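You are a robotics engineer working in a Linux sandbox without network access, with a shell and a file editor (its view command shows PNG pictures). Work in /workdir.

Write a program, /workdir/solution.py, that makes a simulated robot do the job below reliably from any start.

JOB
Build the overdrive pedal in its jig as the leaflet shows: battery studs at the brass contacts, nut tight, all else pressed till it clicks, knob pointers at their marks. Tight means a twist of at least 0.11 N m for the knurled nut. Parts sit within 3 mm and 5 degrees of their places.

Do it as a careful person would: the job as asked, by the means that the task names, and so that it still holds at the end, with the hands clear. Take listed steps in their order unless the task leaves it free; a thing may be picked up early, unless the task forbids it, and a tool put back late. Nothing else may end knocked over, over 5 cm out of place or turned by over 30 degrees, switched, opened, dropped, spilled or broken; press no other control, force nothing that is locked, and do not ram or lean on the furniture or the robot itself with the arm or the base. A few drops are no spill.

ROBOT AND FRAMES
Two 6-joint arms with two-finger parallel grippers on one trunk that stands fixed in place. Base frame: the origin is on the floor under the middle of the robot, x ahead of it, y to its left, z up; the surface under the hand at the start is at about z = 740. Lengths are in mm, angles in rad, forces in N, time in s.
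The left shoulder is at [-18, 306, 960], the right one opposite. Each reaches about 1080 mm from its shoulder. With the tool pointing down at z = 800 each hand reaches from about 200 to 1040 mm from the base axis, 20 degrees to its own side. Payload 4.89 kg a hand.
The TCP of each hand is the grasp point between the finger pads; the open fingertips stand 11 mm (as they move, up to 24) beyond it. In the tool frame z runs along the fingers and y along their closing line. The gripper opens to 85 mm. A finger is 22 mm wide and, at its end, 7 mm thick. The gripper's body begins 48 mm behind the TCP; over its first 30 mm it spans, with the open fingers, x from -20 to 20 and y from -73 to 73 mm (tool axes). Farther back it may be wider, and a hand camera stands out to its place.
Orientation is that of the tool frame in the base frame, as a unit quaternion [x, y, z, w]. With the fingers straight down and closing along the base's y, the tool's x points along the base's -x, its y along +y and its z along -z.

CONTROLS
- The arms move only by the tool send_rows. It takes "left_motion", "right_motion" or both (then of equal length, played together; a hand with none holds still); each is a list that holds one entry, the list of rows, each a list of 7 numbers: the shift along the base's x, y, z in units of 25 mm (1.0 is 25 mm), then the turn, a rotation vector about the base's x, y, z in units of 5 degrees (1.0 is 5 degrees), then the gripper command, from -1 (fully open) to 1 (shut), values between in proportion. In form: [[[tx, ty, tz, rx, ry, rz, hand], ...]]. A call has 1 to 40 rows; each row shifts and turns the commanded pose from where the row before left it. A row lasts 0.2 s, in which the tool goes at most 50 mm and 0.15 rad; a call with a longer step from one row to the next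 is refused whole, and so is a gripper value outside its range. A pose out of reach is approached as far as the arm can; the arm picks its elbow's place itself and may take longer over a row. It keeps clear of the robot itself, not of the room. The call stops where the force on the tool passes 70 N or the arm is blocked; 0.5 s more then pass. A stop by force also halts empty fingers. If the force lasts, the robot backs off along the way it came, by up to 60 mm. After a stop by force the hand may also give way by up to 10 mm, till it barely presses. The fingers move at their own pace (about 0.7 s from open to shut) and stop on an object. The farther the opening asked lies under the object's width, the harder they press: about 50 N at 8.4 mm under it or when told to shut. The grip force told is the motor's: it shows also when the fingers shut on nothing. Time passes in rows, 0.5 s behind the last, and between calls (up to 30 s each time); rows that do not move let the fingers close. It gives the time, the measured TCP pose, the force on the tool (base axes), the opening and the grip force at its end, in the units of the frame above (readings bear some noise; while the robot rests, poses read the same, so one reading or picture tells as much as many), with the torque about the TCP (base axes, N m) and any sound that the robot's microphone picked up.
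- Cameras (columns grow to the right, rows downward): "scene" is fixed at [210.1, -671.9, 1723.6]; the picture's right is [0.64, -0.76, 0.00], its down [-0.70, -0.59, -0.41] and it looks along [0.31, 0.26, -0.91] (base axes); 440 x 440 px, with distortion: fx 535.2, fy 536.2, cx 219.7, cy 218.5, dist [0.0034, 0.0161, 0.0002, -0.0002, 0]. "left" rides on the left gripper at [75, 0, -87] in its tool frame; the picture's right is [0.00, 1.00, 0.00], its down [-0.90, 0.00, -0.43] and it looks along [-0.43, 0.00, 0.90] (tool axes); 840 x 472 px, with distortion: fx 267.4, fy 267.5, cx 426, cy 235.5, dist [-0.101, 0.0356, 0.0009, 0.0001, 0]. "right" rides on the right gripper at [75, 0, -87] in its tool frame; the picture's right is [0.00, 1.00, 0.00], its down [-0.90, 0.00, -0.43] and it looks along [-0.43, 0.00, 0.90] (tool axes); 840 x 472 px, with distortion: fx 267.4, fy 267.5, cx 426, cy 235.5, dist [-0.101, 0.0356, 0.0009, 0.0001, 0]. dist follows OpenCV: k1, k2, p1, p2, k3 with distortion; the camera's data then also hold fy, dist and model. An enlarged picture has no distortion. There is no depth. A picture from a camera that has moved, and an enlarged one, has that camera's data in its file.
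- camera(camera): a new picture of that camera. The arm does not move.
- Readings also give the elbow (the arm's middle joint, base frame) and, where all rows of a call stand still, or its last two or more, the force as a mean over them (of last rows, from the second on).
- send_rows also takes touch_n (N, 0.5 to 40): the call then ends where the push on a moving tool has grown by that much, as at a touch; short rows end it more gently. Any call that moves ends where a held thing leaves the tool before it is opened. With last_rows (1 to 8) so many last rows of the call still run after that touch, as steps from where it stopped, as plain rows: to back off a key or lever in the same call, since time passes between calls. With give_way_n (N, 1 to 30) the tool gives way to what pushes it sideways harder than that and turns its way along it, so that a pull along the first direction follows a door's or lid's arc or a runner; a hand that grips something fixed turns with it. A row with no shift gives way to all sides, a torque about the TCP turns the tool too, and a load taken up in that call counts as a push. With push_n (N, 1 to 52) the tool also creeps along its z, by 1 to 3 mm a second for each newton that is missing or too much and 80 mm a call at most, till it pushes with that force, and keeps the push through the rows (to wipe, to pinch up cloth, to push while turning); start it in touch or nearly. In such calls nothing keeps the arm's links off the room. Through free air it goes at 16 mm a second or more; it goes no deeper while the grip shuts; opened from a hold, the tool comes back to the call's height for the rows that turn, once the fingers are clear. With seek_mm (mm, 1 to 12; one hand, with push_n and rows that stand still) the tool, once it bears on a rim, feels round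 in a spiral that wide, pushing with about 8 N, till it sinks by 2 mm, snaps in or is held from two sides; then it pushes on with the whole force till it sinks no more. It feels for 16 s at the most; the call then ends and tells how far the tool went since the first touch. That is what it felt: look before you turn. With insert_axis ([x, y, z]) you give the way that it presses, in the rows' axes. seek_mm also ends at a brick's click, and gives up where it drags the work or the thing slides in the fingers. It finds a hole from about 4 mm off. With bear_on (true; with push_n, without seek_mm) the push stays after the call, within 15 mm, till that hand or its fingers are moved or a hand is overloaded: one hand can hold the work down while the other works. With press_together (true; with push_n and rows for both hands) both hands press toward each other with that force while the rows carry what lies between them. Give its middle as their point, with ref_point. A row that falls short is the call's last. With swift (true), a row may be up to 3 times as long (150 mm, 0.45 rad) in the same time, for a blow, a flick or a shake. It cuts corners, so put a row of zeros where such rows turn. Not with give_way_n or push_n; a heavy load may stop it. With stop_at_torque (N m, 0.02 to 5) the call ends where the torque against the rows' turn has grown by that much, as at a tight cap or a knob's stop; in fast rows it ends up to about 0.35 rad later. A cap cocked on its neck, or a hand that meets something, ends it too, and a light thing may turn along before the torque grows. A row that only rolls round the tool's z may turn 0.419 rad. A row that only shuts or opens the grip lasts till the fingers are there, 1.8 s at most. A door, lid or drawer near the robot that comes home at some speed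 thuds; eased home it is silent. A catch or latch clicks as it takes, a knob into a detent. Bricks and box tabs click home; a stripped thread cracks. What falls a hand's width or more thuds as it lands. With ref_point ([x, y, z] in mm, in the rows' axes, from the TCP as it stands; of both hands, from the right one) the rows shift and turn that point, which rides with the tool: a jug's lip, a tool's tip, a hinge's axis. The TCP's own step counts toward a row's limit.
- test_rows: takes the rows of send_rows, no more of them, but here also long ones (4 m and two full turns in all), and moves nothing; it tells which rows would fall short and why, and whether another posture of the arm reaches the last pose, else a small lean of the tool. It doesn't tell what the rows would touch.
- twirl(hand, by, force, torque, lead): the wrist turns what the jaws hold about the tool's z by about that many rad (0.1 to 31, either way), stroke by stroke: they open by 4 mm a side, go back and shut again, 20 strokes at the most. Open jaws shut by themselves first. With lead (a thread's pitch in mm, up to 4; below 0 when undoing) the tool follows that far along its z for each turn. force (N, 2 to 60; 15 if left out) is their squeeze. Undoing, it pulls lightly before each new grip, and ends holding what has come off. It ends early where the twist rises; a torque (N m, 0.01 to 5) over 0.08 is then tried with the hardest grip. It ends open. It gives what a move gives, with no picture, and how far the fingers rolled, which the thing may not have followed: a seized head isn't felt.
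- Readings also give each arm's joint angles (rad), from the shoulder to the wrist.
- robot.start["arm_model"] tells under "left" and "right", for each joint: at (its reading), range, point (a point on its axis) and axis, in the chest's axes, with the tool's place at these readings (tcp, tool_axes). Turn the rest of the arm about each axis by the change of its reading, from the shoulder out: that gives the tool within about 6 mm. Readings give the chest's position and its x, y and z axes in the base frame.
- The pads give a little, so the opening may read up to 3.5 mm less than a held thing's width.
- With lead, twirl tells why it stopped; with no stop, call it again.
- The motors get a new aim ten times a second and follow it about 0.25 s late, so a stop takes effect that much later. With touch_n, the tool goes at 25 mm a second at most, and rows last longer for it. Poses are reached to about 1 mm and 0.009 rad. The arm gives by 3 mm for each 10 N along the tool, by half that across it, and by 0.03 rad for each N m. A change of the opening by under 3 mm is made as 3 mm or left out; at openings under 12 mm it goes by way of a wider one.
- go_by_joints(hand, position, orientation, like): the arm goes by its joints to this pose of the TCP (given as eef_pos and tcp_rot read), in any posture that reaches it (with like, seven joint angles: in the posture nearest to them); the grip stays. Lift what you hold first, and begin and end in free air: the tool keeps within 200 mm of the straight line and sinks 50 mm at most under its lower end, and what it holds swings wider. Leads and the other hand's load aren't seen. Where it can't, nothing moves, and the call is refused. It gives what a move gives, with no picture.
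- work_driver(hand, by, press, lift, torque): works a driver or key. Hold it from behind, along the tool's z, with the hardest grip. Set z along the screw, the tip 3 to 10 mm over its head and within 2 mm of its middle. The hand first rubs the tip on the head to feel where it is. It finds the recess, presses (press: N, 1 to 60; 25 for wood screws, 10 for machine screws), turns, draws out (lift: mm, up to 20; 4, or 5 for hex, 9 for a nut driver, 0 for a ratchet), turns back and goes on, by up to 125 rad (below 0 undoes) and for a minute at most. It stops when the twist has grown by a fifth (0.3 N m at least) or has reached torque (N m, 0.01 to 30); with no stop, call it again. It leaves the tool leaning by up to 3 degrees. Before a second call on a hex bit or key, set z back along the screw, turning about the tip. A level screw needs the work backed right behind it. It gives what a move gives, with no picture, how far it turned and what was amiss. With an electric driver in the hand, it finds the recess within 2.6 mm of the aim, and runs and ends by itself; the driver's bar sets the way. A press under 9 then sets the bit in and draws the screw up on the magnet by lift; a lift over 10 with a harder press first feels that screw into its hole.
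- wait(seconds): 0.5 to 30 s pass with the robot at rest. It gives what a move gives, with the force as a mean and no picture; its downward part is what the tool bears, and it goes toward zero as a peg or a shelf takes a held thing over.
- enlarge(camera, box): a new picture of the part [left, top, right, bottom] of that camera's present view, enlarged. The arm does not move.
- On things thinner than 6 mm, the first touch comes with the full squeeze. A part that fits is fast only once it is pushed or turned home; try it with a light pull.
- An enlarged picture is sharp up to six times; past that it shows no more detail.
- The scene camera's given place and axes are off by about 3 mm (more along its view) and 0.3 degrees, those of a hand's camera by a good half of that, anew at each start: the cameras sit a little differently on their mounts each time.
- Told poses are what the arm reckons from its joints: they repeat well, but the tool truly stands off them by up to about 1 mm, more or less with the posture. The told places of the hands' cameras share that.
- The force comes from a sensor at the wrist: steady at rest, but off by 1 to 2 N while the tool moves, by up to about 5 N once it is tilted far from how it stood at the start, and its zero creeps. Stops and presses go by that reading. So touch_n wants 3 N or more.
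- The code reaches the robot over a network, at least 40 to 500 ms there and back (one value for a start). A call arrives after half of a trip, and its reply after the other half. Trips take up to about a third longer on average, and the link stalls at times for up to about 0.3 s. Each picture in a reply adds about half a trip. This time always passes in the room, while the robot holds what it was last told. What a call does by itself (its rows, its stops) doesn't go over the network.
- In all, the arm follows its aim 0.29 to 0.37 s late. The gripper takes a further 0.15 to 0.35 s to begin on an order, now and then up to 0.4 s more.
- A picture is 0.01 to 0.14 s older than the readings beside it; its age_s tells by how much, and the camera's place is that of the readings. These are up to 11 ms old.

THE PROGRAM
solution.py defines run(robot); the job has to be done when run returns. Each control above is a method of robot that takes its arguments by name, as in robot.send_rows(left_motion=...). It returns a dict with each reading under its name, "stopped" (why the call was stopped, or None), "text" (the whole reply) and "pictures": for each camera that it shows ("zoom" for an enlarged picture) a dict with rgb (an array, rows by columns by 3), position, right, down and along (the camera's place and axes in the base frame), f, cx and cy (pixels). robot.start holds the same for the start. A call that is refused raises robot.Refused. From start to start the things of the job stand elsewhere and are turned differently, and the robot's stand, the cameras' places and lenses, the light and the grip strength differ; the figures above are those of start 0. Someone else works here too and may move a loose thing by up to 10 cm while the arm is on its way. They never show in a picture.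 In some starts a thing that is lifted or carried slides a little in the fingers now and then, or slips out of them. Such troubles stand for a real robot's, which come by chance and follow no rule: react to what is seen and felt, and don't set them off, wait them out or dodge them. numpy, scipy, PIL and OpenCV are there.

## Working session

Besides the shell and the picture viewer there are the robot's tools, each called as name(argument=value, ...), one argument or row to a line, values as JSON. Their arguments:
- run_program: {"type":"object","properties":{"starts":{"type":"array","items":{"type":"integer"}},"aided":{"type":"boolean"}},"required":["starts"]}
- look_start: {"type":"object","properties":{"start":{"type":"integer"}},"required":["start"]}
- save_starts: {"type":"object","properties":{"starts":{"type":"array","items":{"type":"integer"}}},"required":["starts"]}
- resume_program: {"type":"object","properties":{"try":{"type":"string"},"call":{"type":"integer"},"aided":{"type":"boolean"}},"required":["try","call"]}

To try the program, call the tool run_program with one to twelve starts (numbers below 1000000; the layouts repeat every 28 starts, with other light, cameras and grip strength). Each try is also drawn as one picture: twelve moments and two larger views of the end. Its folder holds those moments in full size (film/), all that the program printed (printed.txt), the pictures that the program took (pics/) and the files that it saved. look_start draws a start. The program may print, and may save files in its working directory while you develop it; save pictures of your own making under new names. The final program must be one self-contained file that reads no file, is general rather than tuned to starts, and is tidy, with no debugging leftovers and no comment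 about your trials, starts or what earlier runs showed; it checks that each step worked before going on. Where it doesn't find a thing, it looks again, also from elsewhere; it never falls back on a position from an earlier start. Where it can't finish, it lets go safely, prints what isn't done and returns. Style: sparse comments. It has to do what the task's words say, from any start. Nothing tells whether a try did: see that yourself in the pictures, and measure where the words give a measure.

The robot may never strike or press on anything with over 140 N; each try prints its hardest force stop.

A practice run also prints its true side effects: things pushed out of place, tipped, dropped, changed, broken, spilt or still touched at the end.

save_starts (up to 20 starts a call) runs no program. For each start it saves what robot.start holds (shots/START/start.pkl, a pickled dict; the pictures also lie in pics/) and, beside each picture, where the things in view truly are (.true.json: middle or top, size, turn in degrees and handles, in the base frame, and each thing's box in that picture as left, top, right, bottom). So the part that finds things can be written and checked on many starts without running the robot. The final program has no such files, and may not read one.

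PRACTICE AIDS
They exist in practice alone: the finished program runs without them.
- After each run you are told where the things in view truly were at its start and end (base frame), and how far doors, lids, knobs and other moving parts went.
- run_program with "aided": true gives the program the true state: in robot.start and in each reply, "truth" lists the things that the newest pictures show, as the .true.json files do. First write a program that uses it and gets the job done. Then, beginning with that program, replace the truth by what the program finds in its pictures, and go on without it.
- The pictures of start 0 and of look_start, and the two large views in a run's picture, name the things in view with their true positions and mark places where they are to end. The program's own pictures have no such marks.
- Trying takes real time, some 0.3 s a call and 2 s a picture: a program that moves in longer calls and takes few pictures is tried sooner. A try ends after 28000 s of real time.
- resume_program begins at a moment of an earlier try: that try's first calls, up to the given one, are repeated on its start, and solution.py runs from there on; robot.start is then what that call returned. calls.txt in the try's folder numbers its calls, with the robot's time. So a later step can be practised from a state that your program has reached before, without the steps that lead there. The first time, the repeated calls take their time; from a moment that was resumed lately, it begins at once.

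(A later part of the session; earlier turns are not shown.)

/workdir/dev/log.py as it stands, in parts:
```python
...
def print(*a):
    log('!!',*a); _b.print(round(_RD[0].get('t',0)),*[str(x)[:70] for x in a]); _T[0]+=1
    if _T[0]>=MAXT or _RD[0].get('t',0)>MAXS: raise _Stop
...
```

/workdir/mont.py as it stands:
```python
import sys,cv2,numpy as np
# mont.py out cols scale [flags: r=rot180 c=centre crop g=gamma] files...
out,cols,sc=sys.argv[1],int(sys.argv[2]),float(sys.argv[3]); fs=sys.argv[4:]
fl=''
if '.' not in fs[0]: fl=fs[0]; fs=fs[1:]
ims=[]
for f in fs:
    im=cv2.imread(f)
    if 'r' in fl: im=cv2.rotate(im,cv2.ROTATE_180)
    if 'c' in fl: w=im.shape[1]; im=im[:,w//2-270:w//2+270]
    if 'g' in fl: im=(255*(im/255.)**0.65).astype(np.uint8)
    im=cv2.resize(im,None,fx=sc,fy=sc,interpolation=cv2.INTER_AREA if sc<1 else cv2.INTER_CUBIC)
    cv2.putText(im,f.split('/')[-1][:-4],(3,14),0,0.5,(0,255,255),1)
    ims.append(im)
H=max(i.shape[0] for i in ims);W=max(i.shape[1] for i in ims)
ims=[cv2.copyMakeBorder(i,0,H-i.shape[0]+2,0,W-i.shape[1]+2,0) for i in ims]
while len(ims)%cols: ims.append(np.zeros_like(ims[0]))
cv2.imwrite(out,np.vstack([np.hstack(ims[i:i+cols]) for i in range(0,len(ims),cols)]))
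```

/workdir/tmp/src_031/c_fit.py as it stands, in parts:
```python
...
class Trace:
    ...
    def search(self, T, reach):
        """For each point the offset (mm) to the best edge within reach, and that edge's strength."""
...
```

run_program(
  starts=[113,119,122,125,126,128,129,131,133,136,138,139],
)

```text
start 113: the program ran to its end; ended at 604 s after 414 calls; force stops 0; side effects: none; picture: runs/031_start113/film.png
truly, at the start (base frame, mm): block battery middle [407.0, -189.0, 759.0], turned 147.0 degrees; circuit board middle [343.0, -176.0, 772.0], turned -178.0 degrees; amplifier chip middle [539.0, -538.0, 755.0], turned 167.0 degrees; pedal cover middle [347.0, -365.0, 765.0], turned 12.0 degrees; knurled nut middle [340.0, -676.0, 755.0], turned -156.0 degrees; foot switch cap middle [337.0, -797.0, 757.0], turned -113.0 degrees; red knob middle [438.0, -649.0, 759.0], turned 89.0 degrees; yellow knob middle [475.0, -723.0, 759.0], turned 177.0 degrees; blue knob middle [552.0, -688.0, 759.0], turned -91.0 degrees; pedal base plate middle [466.0, -471.0, 760.0], turned -90.0 degrees; yellow kids t-shirt middle [662.0, -23.0, 767.0], its own corners (two of the hem, then the upper outer ends) [[593.0, -7.0, 741.0], [728.0, 87.0, 747.0], [738.0, -49.0, 742.0], [660.0, -36.0, 741.0]], the middle of its top edge [724.0, -51.0, 746.0], 20% lying open; pedal kit board middle [446.0, -471.0, 749.0], turned -90.0 degrees; pedal leaflet middle [754.0, -471.0, 873.0], turned -80.0 degrees
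truly, at the end (base frame, mm): block battery middle [423.0, -471.0, 764.0], turned -90.0 degrees; circuit board middle [481.0, -471.0, 785.0], turned -90.0 degrees; amplifier chip middle [468.0, -471.0, 773.0], turned 90.0 degrees; pedal cover middle [467.0, -471.0, 770.0], turned -90.0 degrees; knurled nut middle [449.0, -471.0, 789.0], turned -135.0 degrees; foot switch cap middle [449.0, -471.0, 804.0], turned -70.0 degrees; red knob middle [513.0, -456.0, 794.0], turned -91.0 degrees; yellow knob middle [487.0, -471.0, 794.0], turned -90.0 degrees; blue knob middle [513.0, -486.0, 794.0], turned -91.0 degrees; pedal base plate middle [467.0, -471.0, 760.0], turned -90.0 degrees; pedal leaflet middle [754.0, -471.0, 873.0], turned -80.0 degrees; pedal kit board middle [446.0, -471.0, 749.0], turned -90.0 degrees
nut: tightened with 0.28 N m
the pedal is built

start 119: the program ran to its end; ended at 972 s after 530 calls; force stops 0; side effects: none; picture: runs/031_start119/film.png
truly, at the start (base frame, mm): block battery middle [444.0, -220.0, 759.0], turned 81.0 degrees; circuit board middle [348.0, -330.0, 772.0], turned 1.0 degrees; amplifier chip middle [517.0, -401.0, 755.0], turned -166.0 degrees; pedal cover middle [493.0, -637.0, 765.0], turned -67.0 degrees; knurled nut middle [358.0, -694.0, 755.0], turned -84.0 degrees; foot switch cap middle [544.0, -773.0, 757.0], turned -83.0 degrees; red knob middle [484.0, -738.0, 759.0], turned 178.0 degrees; yellow knob middle [460.0, -810.0, 759.0], turned 61.0 degrees; blue knob middle [552.0, -731.0, 759.0], turned -125.0 degrees; yellow kids t-shirt middle [662.0, -73.0, 767.0], its own corners (two of the hem, then the upper outer ends) [[593.0, -57.0, 741.0], [728.0, 37.0, 747.0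], [739.0, -99.0, 742.0], [660.0, -86.0, 741.0]], the middle of its top edge [724.0, -101.0, 746.0], 20% lying open
truly, at the end (base frame, mm): block battery middle [422.0, -521.0, 764.0], turned -91.0 degrees; circuit board middle [481.0, -521.0, 785.0], turned -90.0 degrees; amplifier chip middle [468.0, -521.0, 773.0], turned -90.0 degrees; pedal cover middle [466.0, -521.0, 770.0], turned -90.0 degrees; knurled nut middle [449.0, -521.0, 789.0], turned -37.0 degrees; foot switch cap middle [449.0, -521.0, 804.0], turned -76.0 degrees; red knob middle [512.0, -506.0, 794.0], turned -92.0 degrees; yellow knob middle [486.0, -521.0, 794.0], turned -91.0 degrees; blue knob middle [512.0, -536.0, 794.0], turned -90.0 degrees; pedal base plate middle [466.0, -521.0, 760.0], turned -90.0 degrees; pedal leaflet middle [753.0, -534.0, 873.0], turned -82.0 degrees; pedal kit board middle [446.0, -521.0, 749.0], turned -90.0 degrees
battery: a move ended early: stopped in row 7 (right hand): the held thing left the tool; the commanded pose is now the measured one
nut: the grasp missed
nut: tightened with 0.19 N m
yellow knob: it has slipped in the fingers
the pedal is built

start 122: the program ran to its end; ended at 681 s after 391 calls; force stops 0; side effects: none; picture: runs/031_start122/film.png
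truly, at the start (base frame, mm): block battery middle [494.0, 95.0, 759.0], turned -4.0 degrees; circuit board middle [721.0, 109.0, 776.0], turned -21.0 degrees; amplifier chip middle [669.0, -79.0, 755.0], turned 132.0 degrees; pedal cover middle [795.0, -168.0, 765.0], turned -50.0 degrees; knurled nut middle [861.0, -244.0, 755.0], turned -45.0 degrees; foot switch cap middle [852.0, -322.0, 757.0], turned 135.0 degrees; red knob middle [885.0, -210.0, 759.0], turned -17.0 degrees; yellow knob middle [996.0, -202.0, 759.0], turned 1.0 degrees; blue knob middle [968.0, -118.0, 759.0], turned -143.0 degrees; pedal kit board middle [754.0, -53.0, 749.0], turned -45.0 degrees; pedal base plate middle [769.0, -39.0, 760.0], turned -45.0 degrees; yellow kids t-shirt middle [591.0, 417.0, 767.0], its own corners (two of the hem, then the upper outer ends) [[531.0, 379.0, 741.0], [559.0, 541.0, 747.0], [663.0, 452.0, 742.0], [599.0, 406.0, 741.0]], the middle of its top edge [654.0, 441.0, 746.0], 20% lying open
truly, at the end (base frame, mm): block battery middle [738.0, -69.0, 764.0], turned -45.0 degrees; circuit board middle [779.0, -28.0, 785.0], turned -45.0 degrees; pedal cover middle [769.0, -38.0, 770.0], turned -45.0 degrees; knurled nut middle [757.0, -50.0, 789.0], turned -26.0 degrees; foot switch cap middle [757.0, -50.0, 804.0], turned 151.0 degrees; red knob middle [791.0, 5.0, 794.0], turned -45.0 degrees; yellow knob middle [783.0, -24.0, 794.0], turned -45.0 degrees; blue knob middle [812.0, -16.0, 794.0], turned -46.0 degrees; pedal base plate middle [769.0, -38.0, 760.0], turned -45.0 degrees; pedal leaflet middle [946.0, 133.0, 873.0], turned -45.0 degrees; pedal kit board middle [755.0, -53.0, 749.0], turned -45.0 degrees
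nut: tightened with 0.17 N m
the pedal is built

start 125: the program ran to its end; ended at 811 s after 415 calls; force stops 0; side effects: none; picture: runs/031_start125/film.png
truly, at the start (base frame, mm): block battery middle [559.0, 28.0, 759.0], turned -13.0 degrees; circuit board middle [683.0, 59.0, 779.0], turned -45.0 degrees; amplifier chip middle [665.0, -117.0, 755.0], turned 24.0 degrees; pedal cover middle [774.0, -163.0, 765.0], turned 155.0 degrees; knurled nut middle [863.0, -273.0, 755.0], turned -175.0 degrees; foot switch cap middle [1028.0, -219.0, 757.0], turned 68.0 degrees; red knob middle [866.0, -86.0, 759.0], turned 66.0 degrees; yellow knob middle [924.0, -254.0, 759.0], turned 52.0 degrees; blue knob middle [991.0, -123.0, 759.0], turned 137.0 degrees; yellow kids t-shirt middle [591.0, 417.0, 767.0], its own corners (two of the hem, then the upper outer ends) [[531.0, 379.0, 741.0], [559.0, 541.0, 747.0], [663.0, 452.0, 742.0], [599.0, 406.0, 741.0]], the middle of its top edge [654.0, 441.0, 746.0], 20% lying open; pedal base plate middle [769.0, -39.0, 760.0], turned -45.0 degrees; pedal kit board middle [754.0, -53.0, 749.0], turned -45.0 degrees; pedal leaflet middle [968.0, 141.0, 873.0], turned -35.0 degrees
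truly, at the end (base frame, mm): block battery middle [739.0, -69.0, 764.0], turned -45.0 degrees; circuit board middle [780.0, -28.0, 785.0], turned -45.0 degrees; amplifier chip middle [771.0, -38.0, 773.0], turned -45.0 degrees; pedal cover middle [769.0, -39.0, 770.0], turned -45.0 degrees; knurled nut middle [757.0, -51.0, 789.0], turned -164.0 degrees; foot switch cap middle [757.0, -51.0, 804.0], turned 70.0 degrees; red knob middle [792.0, 4.0, 794.0], turned -45.0 degrees; yellow knob middle [784.0, -25.0, 794.0], turned -45.0 degrees; blue knob middle [813.0, -17.0, 794.0], turned -44.0 degrees; pedal base plate middle [769.0, -39.0, 760.0], turned -45.0 degrees; pedal kit board middle [755.0, -53.0, 749.0], turned -45.0 degrees; pedal leaflet middle [968.0, 141.0, 873.0], turned -35.0 degrees
nut: tightened with 0.18 N m
the pedal is built

start 126: the program ran to its end; ended at 933 s after 507 calls; force stops 0; side effects: none; picture: runs/031_start126/film.png
truly, at the start (base frame, mm): block battery middle [489.0, -232.0, 759.0], turned 49.0 degrees; circuit board middle [475.0, -391.0, 779.0], turned -90.0 degrees; amplifier chip middle [419.0, -573.0, 755.0], turned -127.0 degrees; pedal cover middle [526.0, -612.0, 765.0], turned -96.0 degrees; knurled nut middle [407.0, -646.0, 755.0], turned 74.0 degrees; foot switch cap middle [523.0, -818.0, 757.0], turned 31.0 degrees; red knob middle [473.0, -674.0, 759.0], turned -79.0 degrees; yellow knob middle [429.0, -861.0, 748.0], turned 2.0 degrees; blue knob middle [518.0, -719.0, 759.0], turned 37.0 degrees; pedal base plate middle [466.0, -521.0, 760.0], turned -90.0 degrees; pedal kit board middle [446.0, -521.0, 749.0], turned -90.0 degrees; pedal leaflet middle [751.0,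 -611.0, 873.0], turned -91.0 degrees; yellow kids t-shirt middle [662.0, -73.0, 767.0], its own corners (two of the hem, then the upper outer ends) [[593.0, -57.0, 741.0], [728.0, 37.0, 747.0], [739.0, -99.0, 742.0], [660.0, -86.0, 741.0]], the middle of its top edge [724.0, -101.0, 746.0], 20% lying open
truly, at the end (base frame, mm): block battery middle [423.0, -521.0, 764.0], turned -90.0 degrees; circuit board middle [482.0, -522.0, 785.0], turned -90.0 degrees; amplifier chip middle [469.0, -521.0, 773.0], turned -90.0 degrees; pedal cover middle [467.0, -522.0, 770.0], turned -90.0 degrees; knurled nut middle [450.0, -521.0, 789.0], turned 89.0 degrees; foot switch cap middle [450.0, -521.0, 804.0], turned 46.0 degrees; red knob middle [513.0, -507.0, 794.0], turned -89.0 degrees; yellow knob middle [487.0, -522.0, 794.0], turned -90.0 degrees; blue knob middle [513.0, -537.0, 794.0], turned -91.0 degrees; pedal base plate middle [467.0, -522.0, 760.0], turned -90.0 degrees; pedal kit board middle [447.0, -521.0, 749.0], turned -90.0 degrees; pedal leaflet middle [751.0, -611.0, 873.0], turned -91.0 degrees
chip: it does not lie on its seat
chip: it did not click
nut: tightened with 0.17 N m
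the pedal is built

start 128: the program ran to its end; ended at 876 s after 496 calls; force stops 0; side effects: none; picture: runs/031_start128/film.png
truly, at the start (base frame, mm): block battery middle [459.0, -142.0, 759.0], turned 13.0 degrees; circuit board middle [346.0, -239.0, 772.0], turned 23.0 degrees; amplifier chip middle [447.0, -532.0, 755.0], turned 94.0 degrees; pedal cover middle [501.0, -305.0, 765.0], turned 171.0 degrees; knurled nut middle [315.0, -559.0, 750.0], turned 114.0 degrees; foot switch cap middle [501.0, -713.0, 757.0], turned 66.0 degrees; red knob middle [422.0, -623.0, 759.0], turned -129.0 degrees; yellow knob middle [337.0, -708.0, 759.0], turned 37.0 degrees; blue knob middle [502.0, -632.0, 759.0], turned 115.0 degrees; yellow kids t-shirt middle [662.0, 27.0, 767.0], its own corners (two of the hem, then the upper outer ends) [[593.0, 43.0, 741.0], [728.0, 137.0, 747.0], [738.0, 1.0, 742.0], [660.0, 14.0, 741.0]], the middle of its top edge [724.0, -1.0, 746.0], 20% lying open; pedal leaflet middle [697.0, -382.0, 873.0], turned -88.0 degrees
truly, at the end (base frame, mm): block battery middle [424.0, -421.0, 764.0], turned -90.0 degrees; circuit board middle [481.0, -421.0, 785.0], turned -90.0 degrees; amplifier chip middle [468.0, -421.0, 773.0], turned 90.0 degrees; pedal cover middle [467.0, -421.0, 770.0], turned -90.0 degrees; knurled nut middle [449.0, -421.0, 789.0], turned 143.0 degrees; foot switch cap middle [449.0, -421.0, 804.0], turned 58.0 degrees; red knob middle [513.0, -407.0, 794.0], turned -91.0 degrees; yellow knob middle [487.0, -421.0, 794.0], turned -91.0 degrees; blue knob middle [513.0, -437.0, 794.0], turned -89.0 degrees; pedal leaflet middle [697.0, -382.0, 873.0], turned -88.0 degrees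; pedal base plate middle [467.0, -421.0, 760.0], turned -90.0 degrees; pedal kit board middle [446.0, -421.0, 749.0], turned -90.0 degrees
nut: tightened with 0.17 N m
cap: a move ended early: stopped in row 5 (right hand): the held thing left the tool; the commanded pose is now the measured one
yellow knob: a move ended early: stopped in row 9 (right hand): the held thing left the tool; the commanded pose is now the measured one
the pedal is built

start 129: the program ran to its end; ended at 654 s after 407 calls; force stops 0; side effects: none; picture: runs/031_start129/film.png
truly, at the start (base frame, mm): block battery middle [640.0, 117.0, 759.0], turned 78.0 degrees; circuit board middle [588.0, -30.0, 772.0], turned 120.0 degrees; amplifier chip middle [719.0, -15.0, 755.0], turned 129.0 degrees; pedal cover middle [819.0, -141.0, 765.0], turned 159.0 degrees; knurled nut middle [846.0, -291.0, 755.0], turned -121.0 degrees; foot switch cap middle [943.0, -313.0, 757.0], turned -33.0 degrees; red knob middle [905.0, -208.0, 759.0], turned 48.0 degrees; yellow knob middle [991.0, -215.0, 759.0], turned -45.0 degrees; blue knob middle [906.0, -67.0, 759.0], turned 94.0 degrees; pedal base plate middle [769.0, -39.0, 760.0], turned -45.0 degrees; yellow kids t-shirt middle [591.0, 417.0, 767.0], its own corners (two of the hem, then the upper outer ends) [[531.0, 379.0, 741.0], [559.0, 541.0, 747.0], [663.0, 452.0, 742.0], [599.0, 406.0, 741.0]], the middle of its top edge [654.0, 441.0, 746.0], 20% lying open; pedal kit board middle [754.0, -53.0, 749.0], turned -45.0 degrees; pedal leaflet middle [1013.0, 110.0, 873.0], turned -45.0 degrees
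truly, at the end (base frame, mm): block battery middle [738.0, -70.0, 764.0], turned -46.0 degrees; circuit board middle [779.0, -29.0, 785.0], turned -45.0 degrees; amplifier chip middle [770.0, -38.0, 773.0], turned 135.0 degrees; pedal cover middle [769.0, -39.0, 770.0], turned -46.0 degrees; knurled nut middle [756.0, -52.0, 789.0], turned -105.0 degrees; foot switch cap middle [756.0, -52.0, 804.0], turned -29.0 degrees; red knob middle [791.0, 4.0, 794.0], turned -47.0 degrees; yellow knob middle [783.0, -25.0, 794.0], turned -46.0 degrees; blue knob middle [812.0, -18.0, 794.0], turned -47.0 degrees; pedal base plate middle [769.0, -39.0, 760.0], turned -45.0 degrees; pedal kit board middle [755.0, -53.0, 749.0], turned -45.0 degrees; pedal leaflet middle [1013.0, 110.0, 873.0], turned -45.0 degrees
nut: tightened with 0.17 N m
the pedal is built

start 131: the program ran to its end; ended at 717 s after 430 calls; force stops 0; side effects: none; picture: runs/031_start131/film.png
truly, at the start (base frame, mm): block battery middle [492.0, 100.0, 759.0], turned -8.0 degrees; circuit board middle [526.0, -9.0, 771.0], turned -28.0 degrees; amplifier chip middle [682.0, -171.0, 750.0], turned 36.0 degrees; pedal cover middle [776.0, -177.0, 765.0], turned 111.0 degrees; knurled nut middle [839.0, -308.0, 755.0], turned 153.0 degrees; foot switch cap middle [1048.0, -188.0, 757.0], turned 144.0 degrees; red knob middle [900.0, -220.0, 759.0], turned -72.0 degrees; yellow knob middle [966.0, -267.0, 759.0], turned -155.0 degrees; blue knob middle [914.0, -173.0, 759.0], turned 154.0 degrees; pedal base plate middle [769.0, -39.0, 760.0], turned -45.0 degrees; pedal kit board middle [754.0, -53.0, 749.0], turned -45.0 degrees; yellow kids t-shirt middle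 [591.0, 417.0, 767.0], its own corners (two of the hem, then the upper outer ends) [[531.0, 379.0, 741.0], [559.0, 541.0, 747.0], [663.0, 452.0, 742.0], [599.0, 406.0, 741.0]], the middle of its top edge [654.0, 441.0, 746.0], 20% lying open; pedal leaflet middle [907.0, 176.0, 873.0], turned -38.0 degrees
truly, at the end (base frame, mm): block battery middle [738.0, -69.0, 764.0], turned -45.0 degrees; circuit board middle [779.0, -28.0, 785.0], turned -45.0 degrees; amplifier chip middle [770.0, -37.0, 773.0], turned 135.0 degrees; pedal cover middle [769.0, -38.0, 770.0], turned -45.0 degrees; knurled nut middle [757.0, -51.0, 789.0], turned 167.0 degrees; foot switch cap middle [757.0, -51.0, 804.0], turned 140.0 degrees; red knob middle [791.0, 5.0, 794.0], turned -45.0 degrees; yellow knob middle [783.0, -24.0, 794.0], turned -45.0 degrees; blue knob middle [812.0, -17.0, 794.0], turned -45.0 degrees; pedal base plate middle [769.0, -38.0, 760.0], turned -45.0 degrees; pedal kit board middle [755.0, -53.0, 749.0], turned -45.0 degrees; pedal leaflet middle [907.0, 176.0, 873.0], turned -38.0 degrees
nut: tightened with 0.18 N m
the pedal is built

start 133: the program ran to its end; ended at 673 s after 429 calls; force stops 0; side effects: none; picture: runs/031_start133/film.png
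truly, at the start (base frame, mm): block battery middle [595.0, -132.0, 759.0], turned -16.0 degrees; circuit board middle [570.0, -275.0, 777.0], turned 42.0 degrees; amplifier chip middle [530.0, -414.0, 755.0], turned -117.0 degrees; pedal cover middle [694.0, -536.0, 765.0], turned 43.0 degrees; knurled nut middle [544.0, -513.0, 755.0], turned -83.0 degrees; foot switch cap middle [586.0, -731.0, 757.0], turned 63.0 degrees; red knob middle [584.0, -533.0, 759.0], turned -164.0 degrees; yellow knob middle [560.0, -684.0, 759.0], turned -60.0 degrees; blue knob middle [688.0, -654.0, 759.0], turned -36.0 degrees; pedal base plate middle [616.0, -421.0, 760.0], turned -90.0 degrees; pedal kit board middle [596.0, -421.0, 749.0], turned -90.0 degrees; yellow kids t-shirt middle [812.0, 27.0, 767.0], its own corners (two of the hem, then the upper outer ends) [[743.0, 43.0, 741.0], [878.0, 138.0, 747.0], [888.0, 1.0, 742.0], [810.0, 14.0, 741.0]], the middle of its top edge [874.0, -1.0, 746.0], 20% lying open
truly, at the end (base frame, mm): block battery middle [573.0, -421.0, 764.0], turned -90.0 degrees; circuit board middle [631.0, -421.0, 785.0], turned -90.0 degrees; amplifier chip middle [618.0, -421.0, 773.0], turned -91.0 degrees; pedal cover middle [617.0, -421.0, 770.0], turned -90.0 degrees; knurled nut middle [599.0, -421.0, 789.0], turned -76.0 degrees; foot switch cap middle [599.0, -420.0, 805.0], turned 92.0 degrees; red knob middle [663.0, -406.0, 794.0], turned -91.0 degrees; yellow knob middle [637.0, -421.0, 794.0], turned -91.0 degrees; blue knob middle [663.0, -436.0, 794.0], turned -90.0 degrees; pedal base plate middle [617.0, -421.0, 760.0], turned -90.0 degrees; pedal leaflet middle [897.0, -341.0, 873.0], turned -95.0 degrees; pedal kit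 board middle [596.0, -421.0, 749.0], turned -90.0 degrees
board: a move ended early: stopped in row 10 (right hand): the held thing left the tool; the commanded pose is now the measured one
nut: tightened with 0.18 N m
the pedal is built

start 136: the program ran to its end; ended at 924 s after 489 calls; force stops 0; side effects: none; picture: runs/031_start136/film.png
truly, at the start (base frame, mm): block battery middle [465.0, -200.0, 759.0], turned 81.0 degrees; circuit board middle [600.0, -291.0, 779.0], turned 99.0 degrees; amplifier chip middle [453.0, -330.0, 755.0], turned 8.0 degrees; pedal cover middle [609.0, -519.0, 765.0], turned 62.0 degrees; knurled nut middle [484.0, -530.0, 755.0], turned 97.0 degrees; foot switch cap middle [411.0, -749.0, 750.0], turned -123.0 degrees; red knob middle [579.0, -601.0, 759.0], turned -166.0 degrees; yellow knob middle [624.0, -670.0, 759.0], turned 12.0 degrees; blue knob middle [657.0, -610.0, 759.0], turned -69.0 degrees; pedal kit board middle [546.0, -421.0, 749.0], turned -90.0 degrees; pedal base plate middle [566.0, -421.0, 760.0], turned -90.0 degrees; yellow kids t-shirt middle [762.0, 27.0, 767.0], its own corners (two of the hem, then the upper outer ends) [[693.0, 43.0, 741.0], [828.0, 137.0, 747.0], [838.0, 1.0, 742.0], [760.0, 14.0, 741.0]], the middle of its top edge [824.0, -1.0, 746.0], 20% lying open; pedal leaflet middle [829.0, -478.0, 873.0], turned -98.0 degrees
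truly, at the end (base frame, mm): block battery middle [523.0, -421.0, 764.0], turned -90.0 degrees; circuit board middle [582.0, -421.0, 785.0], turned -90.0 degrees; amplifier chip middle [569.0, -421.0, 773.0], turned -90.0 degrees; pedal cover middle [567.0, -421.0, 770.0], turned -90.0 degrees; knurled nut middle [550.0, -421.0, 789.0], turned 3.0 degrees; foot switch cap middle [550.0, -421.0, 804.0], turned -46.0 degrees; red knob middle [613.0, -406.0, 794.0], turned -91.0 degrees; yellow knob middle [587.0, -421.0, 794.0], turned -90.0 degrees; blue knob middle [613.0, -436.0, 794.0], turned -90.0 degrees; pedal leaflet middle [829.0, -478.0, 873.0], turned -98.0 degrees; pedal base plate middle [567.0, -421.0, 760.0], turned -90.0 degrees; pedal kit board middle [546.0, -421.0, 749.0], turned -90.0 degrees
nut: a move ended early: stopped in row 1 (right hand): the held thing left the tool; the commanded pose is now the measured one
nut: tightened with 0.17 N m
red knob: it has slipped in the fingers
blue knob: it has slipped in the fingers
the pedal is built

start 138: the program ran to its end; ended at 824 s after 521 calls; force stops 0; side effects: none; picture: runs/031_start138/film.png
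truly, at the start (base frame, mm): block battery middle [522.0, 126.0, 759.0], turned -135.0 degrees; circuit board middle [497.0, 11.0, 770.0], turned 81.0 degrees; amplifier chip middle [750.0, 16.0, 755.0], turned 39.0 degrees; pedal cover middle [818.0, -125.0, 765.0], turned -30.0 degrees; knurled nut middle [827.0, -246.0, 755.0], turned -94.0 degrees; foot switch cap middle [956.0, -328.0, 751.0], turned 113.0 degrees; red knob middle [873.0, -204.0, 759.0], turned 40.0 degrees; yellow knob middle [985.0, -264.0, 759.0], turned 169.0 degrees; blue knob middle [999.0, -110.0, 748.0], turned -13.0 degrees; yellow kids t-shirt middle [591.0, 417.0, 767.0], its own corners (two of the hem, then the upper outer ends) [[531.0, 379.0, 741.0], [559.0, 541.0, 747.0], [663.0, 452.0, 742.0], [599.0, 406.0, 741.0]], the middle of its top edge [654.0, 441.0, 746.0], 20% lying open; pedal kit board middle [754.0, -53.0, 749.0], turned -45.0 degrees; pedal base plate middle [769.0, -39.0, 760.0], turned -45.0 degrees
truly, at the end (base frame, mm): block battery middle [739.0, -69.0, 764.0], turned -45.0 degrees; circuit board middle [780.0, -28.0, 785.0], turned -45.0 degrees; pedal cover middle [769.0, -38.0, 770.0], turned -45.0 degrees; knurled nut middle [757.0, -51.0, 789.0], turned -85.0 degrees; foot switch cap middle [757.0, -51.0, 804.0], turned 120.0 degrees; red knob middle [791.0, 5.0, 794.0], turned -46.0 degrees; yellow knob middle [784.0, -24.0, 794.0], turned -45.0 degrees; blue knob middle [813.0, -17.0, 794.0], turned -45.0 degrees; pedal base plate middle [769.0, -38.0, 760.0], turned -45.0 degrees; pedal kit board middle [755.0, -53.0, 749.0], turned -45.0 degrees; pedal leaflet middle [945.0, 156.0, 873.0], turned -36.0 degrees
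battery: a move ended early: stopped in row 4 (right hand): the held thing left the tool; the commanded pose is now the measured one
battery: a move ended early: stopped in row 3 (right hand): the held thing left the tool; the commanded pose is now the measured one
nut: tightened with 0.17 N m
the pedal is built

start 139: the program ran to its end; ended at 953 s after 577 calls; force stops 0; side effects: none; picture: runs/031_start139/film.png
truly, at the start (base frame, mm): block battery middle [533.0, -207.0, 759.0], turned 118.0 degrees; circuit board middle [367.0, -249.0, 771.0], turned 136.0 degrees; amplifier chip middle [423.0, -384.0, 755.0], turned 87.0 degrees; pedal cover middle [454.0, -570.0, 765.0], turned 82.0 degrees; knurled nut middle [417.0, -671.0, 755.0], turned -26.0 degrees; foot switch cap middle [635.0, -770.0, 746.0], turned 0.0 degrees; red knob middle [482.0, -700.0, 759.0], turned -73.0 degrees; yellow knob middle [540.0, -812.0, 748.0], turned 135.0 degrees; blue knob middle [642.0, -650.0, 748.0], turned -123.0 degrees; yellow kids t-shirt middle [712.0, -23.0, 767.0], its own corners (two of the hem, then the upper outer ends) [[643.0, -7.0, 741.0], [778.0, 87.0, 747.0], [788.0, -49.0, 742.0], [710.0, -36.0, 741.0]], the middle of its top edge [774.0, -51.0, 746.0], 20% lying open
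truly, at the end (base frame, mm): block battery middle [474.0, -471.0, 764.0], turned -91.0 degrees; circuit board middle [531.0, -471.0, 785.0], turned -90.0 degrees; amplifier chip middle [518.0, -471.0, 773.0], turned 89.0 degrees; pedal cover middle [517.0, -471.0, 770.0], turned -90.0 degrees; knurled nut middle [499.0, -471.0, 789.0], turned -12.0 degrees; foot switch cap middle [499.0, -471.0, 804.0], turned -3.0 degrees; red knob middle [563.0, -456.0, 794.0], turned -90.0 degrees; yellow knob middle [537.0, -471.0, 794.0], turned -91.0 degrees; blue knob middle [563.0, -486.0, 794.0], turned -91.0 degrees; pedal leaflet middle [768.0, -388.0, 873.0], turned -84.0 degrees; pedal base plate middle [517.0, -471.0, 760.0], turned -90.0 degrees; pedal kit board middle [496.0, -471.0, 749.0], turned -90.0 degrees
battery: a move ended early: stopped in row 12 (right hand): the held thing left the tool; the commanded pose is now the measured one
battery: it is no longer where it was seen
battery: a move ended early: stopped in row 3 (right hand): the held thing left the tool; the commanded pose is now the measured one
cover: it has slipped in the fingers
nut: tightened with 0.20 N m
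the pedal is built
```

```bash
cd /workdir; cat dev/pic.py; ls runs/031_start122 runs/031_start122/film; grep -n enlarge runs/031_start122/calls.txt | awk '{printf "%s(%s) ", $1,$2}' | sed 's/[0-9]*://g'; echo; grep -n enlarge runs/031_start138/calls.txt | awk '{printf "%s(%s) ", $1,$2}' | sed 's/[0-9]*://g'
```

```text
import sys,glob,subprocess
# pic.py run start callnumbers... -> montage of the pictures of these logged calls
run,start=sys.argv[1:3]; d=f'runs/{run}_start{start}'
fs=sorted(f for f in glob.glob(d+'/pics/*.png') if not f.split('/')[-1].startswith('000'))
calls=[l.split()[0][1:] for l in open(d+'/log.txt') if l.startswith('   #') and (' enlarge' in l or ' camera' in l)]
def f(k): return fs[calls.index(str(k))]
if __name__=='__main__':
    want=[f(k) for k in sys.argv[5:]]; print(len(fs),len(calls),want)
    subprocess.run(['python3','mont.py','tmp/m.png',sys.argv[3],sys.argv[4],'']+want)
runs/031_start122:
calls.txt
film
film.png
pics
printed.txt
solution.py

runs/031_start122/film:
00_0s.png
01_24s.png
02_68s.png
03_105s.png
04_134s.png
05_172s.png
06_215s.png
07_270s.png
08_338s.png
09_469s.png
10_578s.png
11_681s.png
3(8.4) 4(8.8) 5(9.2) 6(9.6) 7(9.9) 8(10.3) 11(14.2) 12(14.6) 13(15.1) 14(15.5) 15(15.9) 16(16.3) 19(20.4) 21(23.8) 23(27.2) 25(48.6) 27(51.4) 29(55.8) 35(66.1) 36(66.7) 44(81.4) 45(81.9) 56(101.4) 57(101.8) 59(105.2) 61(107.9) 64(114.5) 70(124.8) 71(125.3) 81(143.3) 82(143.8) 84(146.5) 86(149.0) 89(154.7) 95(166.3) 96(166.8) 104(182.0) 105(182.5) 107(184.5) 109(187.2) 112(192.7) 118(203.7) 119(204.2) 128(223.1) 129(223.5) 131(225.8) 133(228.4) 136(235.6) 144(248.4) 145(248.9) 248(433.1) 249(433.6) 251(436.2) 253(438.8) 256(445.5) 262(456.2) 263(456.6) 272(471.8) 273(472.2) 275(474.8) 277(477.4) 280(482.9) 286(493.4) 287(493.8) 296(509.6)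 297(510.1) 299(512.8) 301(515.4) 304(522.1) 319(549.5) 321(552.1) 324(557.8) 330(570.3) 331(570.7) 340(586.4) 341(586.8) 343(592.2) 345(594.8) 348(608.3) 360(633.8) 362(636.4) 365(643.1) 371(654.0) 372(654.6) 382(671.4) 383(671.8) 385(674.6) 386(675.0) 387(675.6) 388(676.0) 389(676.5) 390(677.0) 
3(7.5) 4(7.7) 5(7.9) 6(8.1) 7(8.2) 8(8.4) 11(11.8) 12(12.0) 13(12.1) 14(12.3) 15(12.5) 16(12.7) 19(16.2) 21(19.2) 23(22.2) 25(42.3) 27(44.5) 30(50.5) 36(62.2) 37(62.6) 47(78.0) 48(78.2) 59(96.2) 60(96.4) 62(102.7) 64(105.0) 67(111.6) 75(124.9) 76(125.1) 86(141.5) 87(141.7) 89(143.9) 91(146.1) 94(152.4) 104(170.3) 105(170.5) 106(170.7) 107(170.9) 108(171.1) 109(171.2) 111(174.7) 113(177.7) 115(180.7) 117(184.3) 118(184.5) 119(184.7) 120(184.9) 121(185.1) 122(185.3) 124(188.2) 125(188.3) 126(188.5) 127(188.7) 128(189.0) 129(189.2) 131(202.4) 133(204.7) 136(210.7) 145(227.6) 146(227.8) 147(228.0) 148(228.2) 149(228.4) 150(228.6) 152(232.1) 154(235.1) 156(238.1) 158(241.6) 159(241.8) 160(242.0) 161(242.4) 162(242.6) 163(242.8) 165(245.6) 166(245.8) 167(246.0) 168(246.2) 169(246.4) 170(246.6) 172(259.3) 174(261.5) 177(269.0) 183(280.0) 184(280.3) 192(294.2) 193(294.5) 195(296.1) 197(298.3) 200(303.1) 206(312.9) 207(313.2) 217(332.1) 218(332.3) 220(334.1) 222(336.3) 225(342.1) 231(351.4) 232(351.7) 334(516.9) 335(517.2) 337(519.6) 339(522.0) 342(531.0) 354(554.1) 356(556.4) 359(562.3) 365(571.4) 366(571.8) 376(586.4) 377(586.7) 385(601.5) 386(601.7) 388(603.7) 390(606.0) 393(611.2) 399(622.0) 400(622.3) 410(637.4) 411(637.7) 413(641.5) 415(643.7) 418(653.2) 430(676.3) 432(678.6) 435(683.9) 441(693.3) 442(693.6) 452(708.5) 453(708.8) 461(723.7) 462(724.0) 464(727.1) 466(729.4) 469(738.3) 481(760.3) 483(762.5) 486(768.1) 492(782.6) 493(782.9) 503(797.9) 504(798.1) 512(812.3) 513(812.5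) 515(818.9) 516(819.2) 517(819.5) 518(819.8) 519(820.0) 520(820.3) 
```

View /workdir/runs/031_start122/film.png

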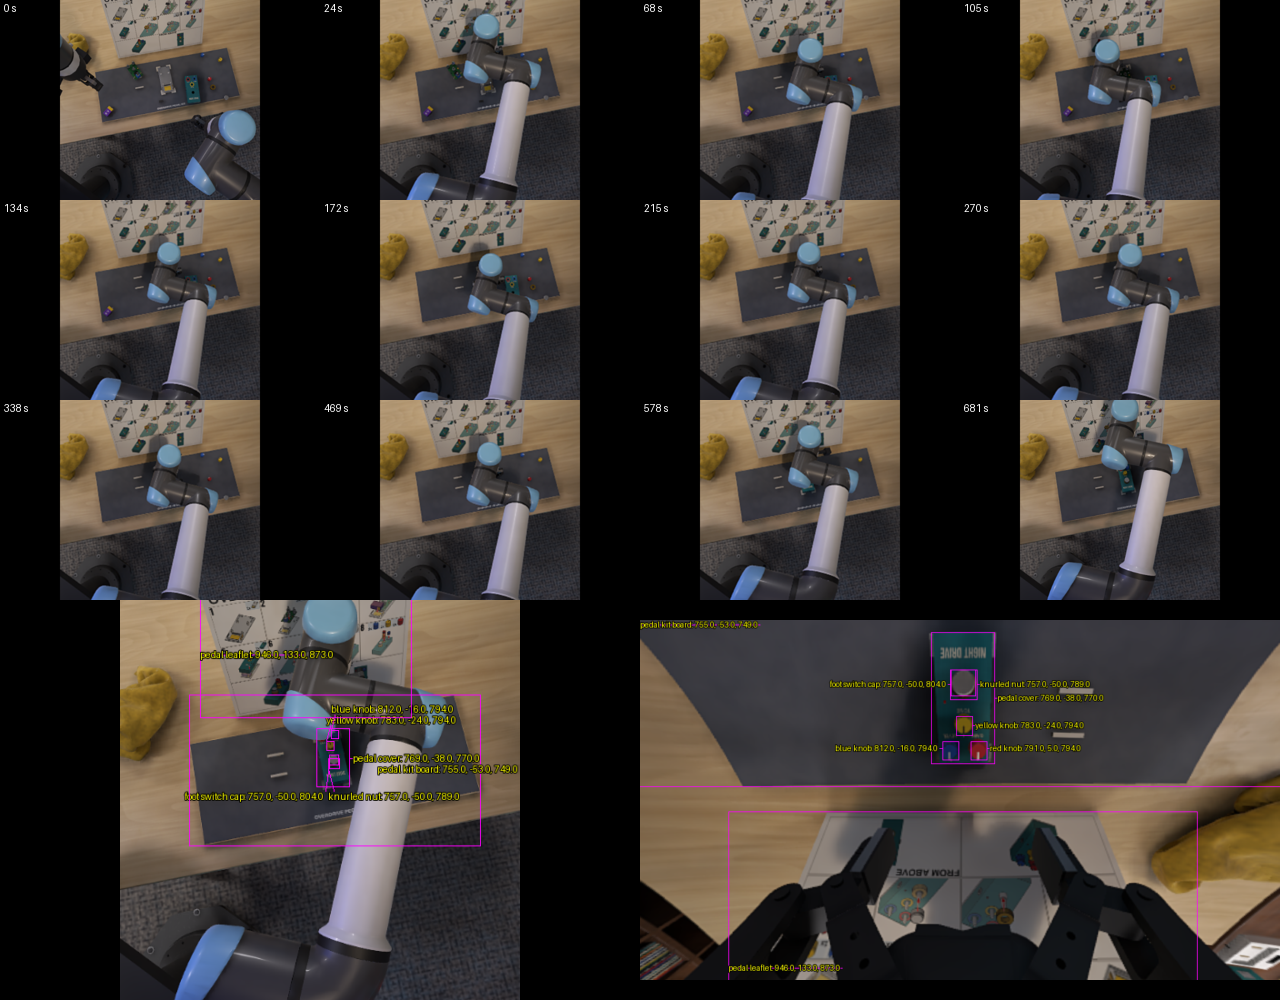

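```bash
cd /workdir && cat > dev/pic2.py <<'EOF'
import sys,glob,cv2,numpy as np
# pic2.py cols size run_start:call ... (unaided runs, by calls.txt)
def f(d,k):
    d=f'runs/{d}'
    fs=sorted(f for f in glob.glob(d+'/pics/*.png') if not f.split('/')[-1].startswith('000'))
    calls=[l.split()[0] for l in open(d+'/calls.txt') if 'enlarge' in l or 'camera' in l]
    return fs[calls.index(str(k))]
cols,size=int(sys.argv[1]),int(sys.argv[2]); ims=[]
for a in sys.argv[3:]:
    d,ks=a.split(':')
    for k in ks.split(','):
        im=cv2.imread(f(d,k)); im=cv2.resize(im,(size,size),interpolation=cv2.INTER_CUBIC)
        im=np.uint8(255*(im/255.)**0.65); cv2.putText(im,d[-3:]+' #'+k,(3,15),0,0.5,(0,255,255),1); ims.append(im)
while len(ims)%cols: ims.append(ims[0]*0)
cv2.imwrite('tmp/m.png',np.vstack([np.hstack(ims[i:i+cols]) for i in range(0,len(ims),cols)]))
EOF
python3 dev/pic2.py 4 380 031_start122:59,64,82,104 031_start138:62,67,87,192; ls runs/004_start1/pics | wc -l
```

```text
32
```

View /workdir/tmp/m.png

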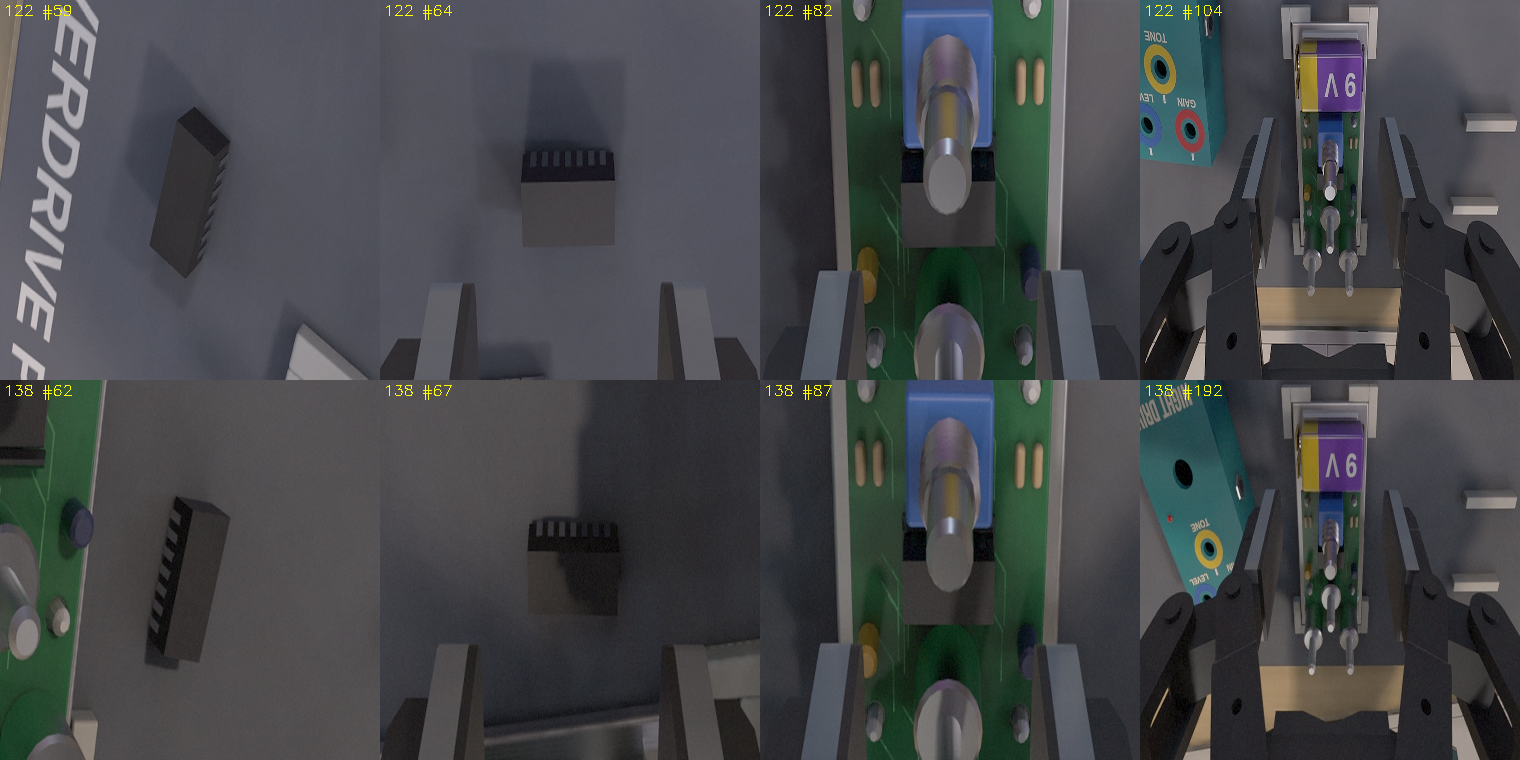

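```bash
cd /workdir && for r in 020 022 026; do for d in runs/${r}_start*; do echo "$(basename $d): $(grep '^!!' $d/log.txt | cut -c4-60 | sed 's/a move ended early: stopped in row/DROP/; s/ (right hand.*//; s/it has slipped in the fingers/slid/' | grep -v 'pedal is built' | tr '\n' ';')"; done; done
```

```text
020_start56: chip: DROP 10;
020_start58: board: slid;
020_start59: battery: it does not go down to its seat;
020_start60: 
020_start61: nut: the grasp missed;
020_start62: board: it is no longer where it was seen;chip: the fingers met something;cover: lifting ended early: stopped in row 4;cap: DROP 9;
020_start63: board: DROP 8;chip: it is no longer where it was seen;chip: it is no longer where it was seen;chip: it is no longer where it was seen;
020_start64: chip: DROP 10;
020_start65: 
020_start67: 
020_start68: battery: DROP 17 (right han;battery: slid;battery: the grasp missed;out of time;
020_start69: 
022_start70: red knob: slid;blue knob: DROP 9 (right ha;
022_start71: cover: DROP 4;blue knob: slid;
022_start72: 
022_start73: 
022_start74: cover: slid;
022_start75: 
022_start76: 
022_start77: 
022_start78: 
022_start79: 
022_start80: 
022_start81: battery: DROP 1;battery: DROP 6;cap: slid;
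026_start82: board: slid;stopping: the board was not found;not done: board, chip, battery, cover, nut, cap, red knob;
026_start83: blue knob: no clear way was found;
026_start84: blue knob: a move ended early: None;
026_start86: 
026_start87: cap: it is no longer where it was seen;
026_start88: 
026_start89: yellow knob: slid;
026_start90: 
026_start92: 
026_start93: 
026_start95: 
026_start96: 
```

```bash
cd /workdir && sed -n 92,145p runs/031_start138/calls.txt | tr '\n' ';'; python3 dev/pic2.py 6 260 031_start138:91,94,131,133,136,172,174,177,183 031_start139:$(grep enlarge runs/031_start139/calls.txt | awk '$2>130 && $2<260 {print $1}' | tr '\n' ',' | cut -d, -f1-3); grep enlarge runs/031_start139/calls.txt | awk '{printf "%s(%s) ", $1,$2}' | cut -c1-1400
```

```text
92 151.1 s send_rows;93 152.3 s send_rows;94 152.4 s enlarge;95 155.3 s send_rows;96 157.6 s send_rows;97 159.1 s send_rows;98 160.6 s send_rows;99 162.1 s send_rows;100 163.0 s send_rows;101 164.6 s send_rows;102 167.2 s send_rows;103 170.2 s send_rows;104 170.3 s enlarge;105 170.5 s enlarge;106 170.7 s enlarge;107 170.9 s enlarge;108 171.1 s enlarge;109 171.2 s enlarge;110 174.6 s send_rows;111 174.7 s enlarge;112 177.6 s send_rows;113 177.7 s enlarge;114 180.6 s send_rows;115 180.7 s enlarge;116 184.2 s send_rows;117 184.3 s enlarge;118 184.5 s enlarge;119 184.7 s enlarge;120 184.9 s enlarge;121 185.1 s enlarge;122 185.3 s enlarge;123 188.0 s send_rows;124 188.2 s enlarge;125 188.3 s enlarge;126 188.5 s enlarge;127 188.7 s enlarge;128 189.0 s enlarge;129 189.2 s enlarge;130 202.3 s send_rows;131 202.4 s enlarge;132 204.5 s send_rows;133 204.7 s enlarge;134 209.4 s send_rows;135 210.6 s send_rows;136 210.7 s enlarge;137 213.3 s send_rows;138 215.8 s send_rows;139 217.3 s send_rows;140 218.8 s send_rows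;141 219.8 s send_rows;142 221.3 s send_rows;143 223.9 s send_rows;144 227.4 s send_rows;145 227.6 s enlarge;3(9.3) 4(9.7) 5(10.0) 6(10.3) 7(10.7) 8(11.0) 11(14.6) 12(15.0) 13(15.3) 14(15.7) 15(16.0) 16(16.4) 19(20.3) 21(23.5) 23(26.7) 25(45.6) 27(48.0) 30(54.1) 36(69.2) 37(69.8) 45(83.7) 46(84.0) 55(99.5) 56(99.8) 58(107.9) 60(110.4) 63(116.9) 69(126.3) 70(126.8) 80(143.7) 81(144.0) 83(146.3) 85(148.7) 88(153.7) 98(173.0) 99(173.4) 100(173.8) 101(174.1) 102(174.4) 103(174.8) 105(178.4) 107(181.7) 109(184.8) 111(188.6) 112(188.9) 113(189.3) 114(189.7) 115(190.0) 116(190.3) 118(193.3) 119(193.7) 120(194.0) 121(194.4) 122(194.7) 123(195.1) 125(208.0) 127(210.5) 130(216.7) 133(221.5) 134(221.8) 135(222.2) 136(222.6) 137(223.0) 138(223.3) 140(227.0) 142(230.2) 144(233.4) 146(237.1) 148(239.5) 150(242.9) 151(243.3) 152(243.6) 153(243.9) 154(244.3) 155(244.6) 157(247.6) 158(248.0) 159(248.4) 160(248.7) 161(249.1) 162(249.4) 164(263.3) 166(265.7) 169(271.0) 178(287.5) 179(287.8) 180(288.3) 181(288.6) 182(289.0) 183(289.4) 185(293.1) 187(296.3) 189(299.5) 191(303.4) 192(303.7) 193(304.1) 194(304.4) 195(304.7) 196(305.1) 198(308.1) 199(308.5) 200(308.8) 201(309.1) 202(309.5) 203(309.9) 205(326.5) 207(328.9) 210(335.9) 216(349.3) 217(349.7) 226(365.1) 227(365.5) 229(367.3) 231(369.8) 234(374.7) 240(389.1) 249(414.5) 250(414.9) 251(415.2) 252(415.6) 253(415.9) 254(416.3) 256(419.9) 258(423.1) 260(426.3) 262(430.2) 264(432.6) 267(437.4) 273(451.6) 274(452.0) 283(469.4) 284(469.8) 286(476.2) 288(4
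```

View /workdir/tmp/m.png

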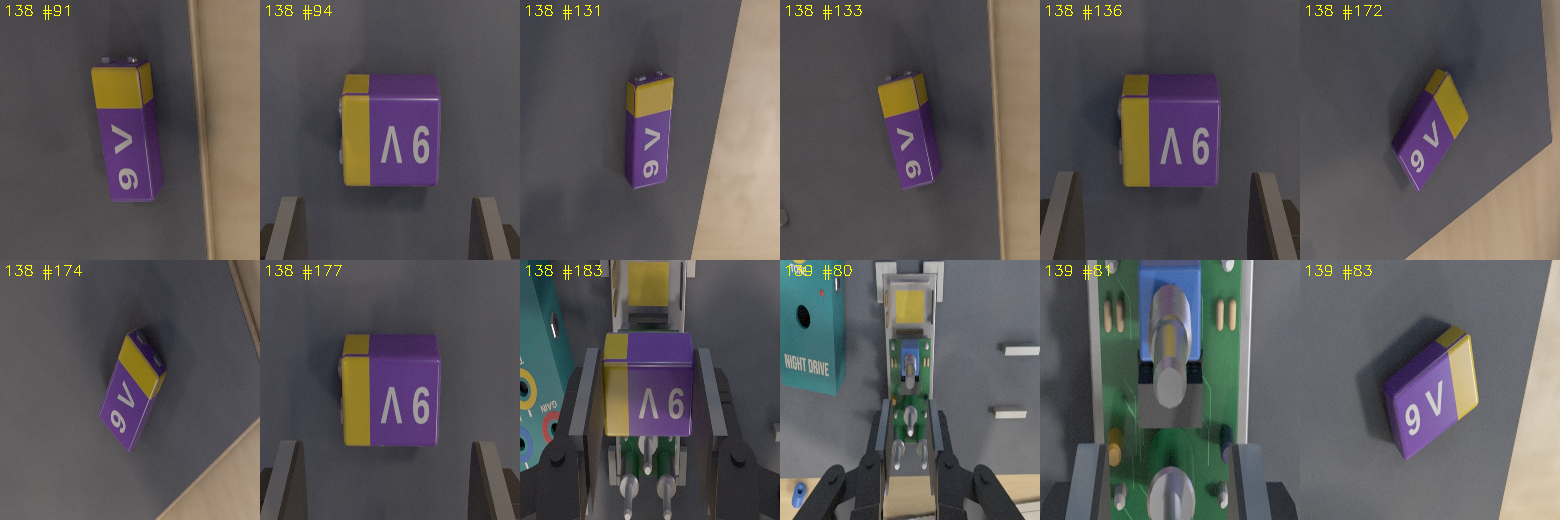

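```bash
cd /workdir && python3 - <<'EOF'
import glob,re
for d in sorted(glob.glob('runs/02[026]_start*')):
    L=open(d+'/log.txt').read().split('\n'); out=[]
    for i,l in enumerate(L):
        if l.startswith('> grip battery'):
            j=next(k for k in range(i,len(L)) if L[k].startswith(('< grip','!!')))
            ws=[]
            for k in range(j-1,min(j+14,len(L))):
                m=re.search(r'\[[-\d.]+, [-\d.]+, ([-\d.]+)\] lean (\d+).* w ([\d.]+)',L[k])
                if m: ws.append(m.group(3)+('@'+m.group(1) if not ws else ''))
                if L[k].startswith('!!'): ws.append('!!'); break
                if L[k].startswith('< check_hold'): break
            out.append(' '.join(ws))
    print(d[5:],' || '.join(out))
EOF
```

```text
020_start56 
020_start58 
020_start59 
020_start60 
020_start61 
020_start62 
020_start63 
020_start64 
020_start65 
020_start67 
020_start68 
020_start69 
022_start70 46.1@783.4 46.1 46.1 46.1
022_start71 45.5@783.7 45.5 45.5 45.5
022_start72 46.0@783.7 46.0 46.0 46.0
022_start73 45.6@784.4 45.6 45.6 45.1
022_start74 45.7@783.5 45.7 45.7 43.9
022_start75 45.9@783.4 45.9 45.9 45.9
022_start76 45.6@783.4 45.6 45.6 45.6
022_start77 46.1@783.1 46.1 46.1 44.4
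022_start78 46.1@783.5 46.1 46.1 46.1
022_start79 44.0@784.8 44.0 44.0 44.0
022_start80 43.9@784.2 43.9 43.9 43.9
022_start81 44.0@784.3 44.0 5.3 !! || 44.0@784.6 44.0 44.0 0.0 !! || 44.0@785.1 44.0 44.0 44.0
026_start82 
026_start83 44.1@784.3 44.1 44.1 44.1
026_start84 45.5@783.9 45.5 45.5 45.5
026_start86 46.0@784.0 45.6 45.6 46.0
026_start87 46.0@783.1 46.0 46.0 46.0
026_start88 44.1@784.9 44.1 44.1 44.1
026_start89 26.0@776.2 26.0 26.0 26.0 26.0 26.0 34.8 34.8 34.8 85.2 || 46.0@783.2 46.0 46.0 46.0
026_start90 43.9@784.4 43.9 43.9 43.9
026_start92 43.9@784.6 43.9 43.9 43.9
026_start93 45.9@782.9 45.9 45.9 45.9
026_start95 45.6@783.1 45.6 45.6 45.6
026_start96 44.0@784.2 44.0 44.0 44.0
```

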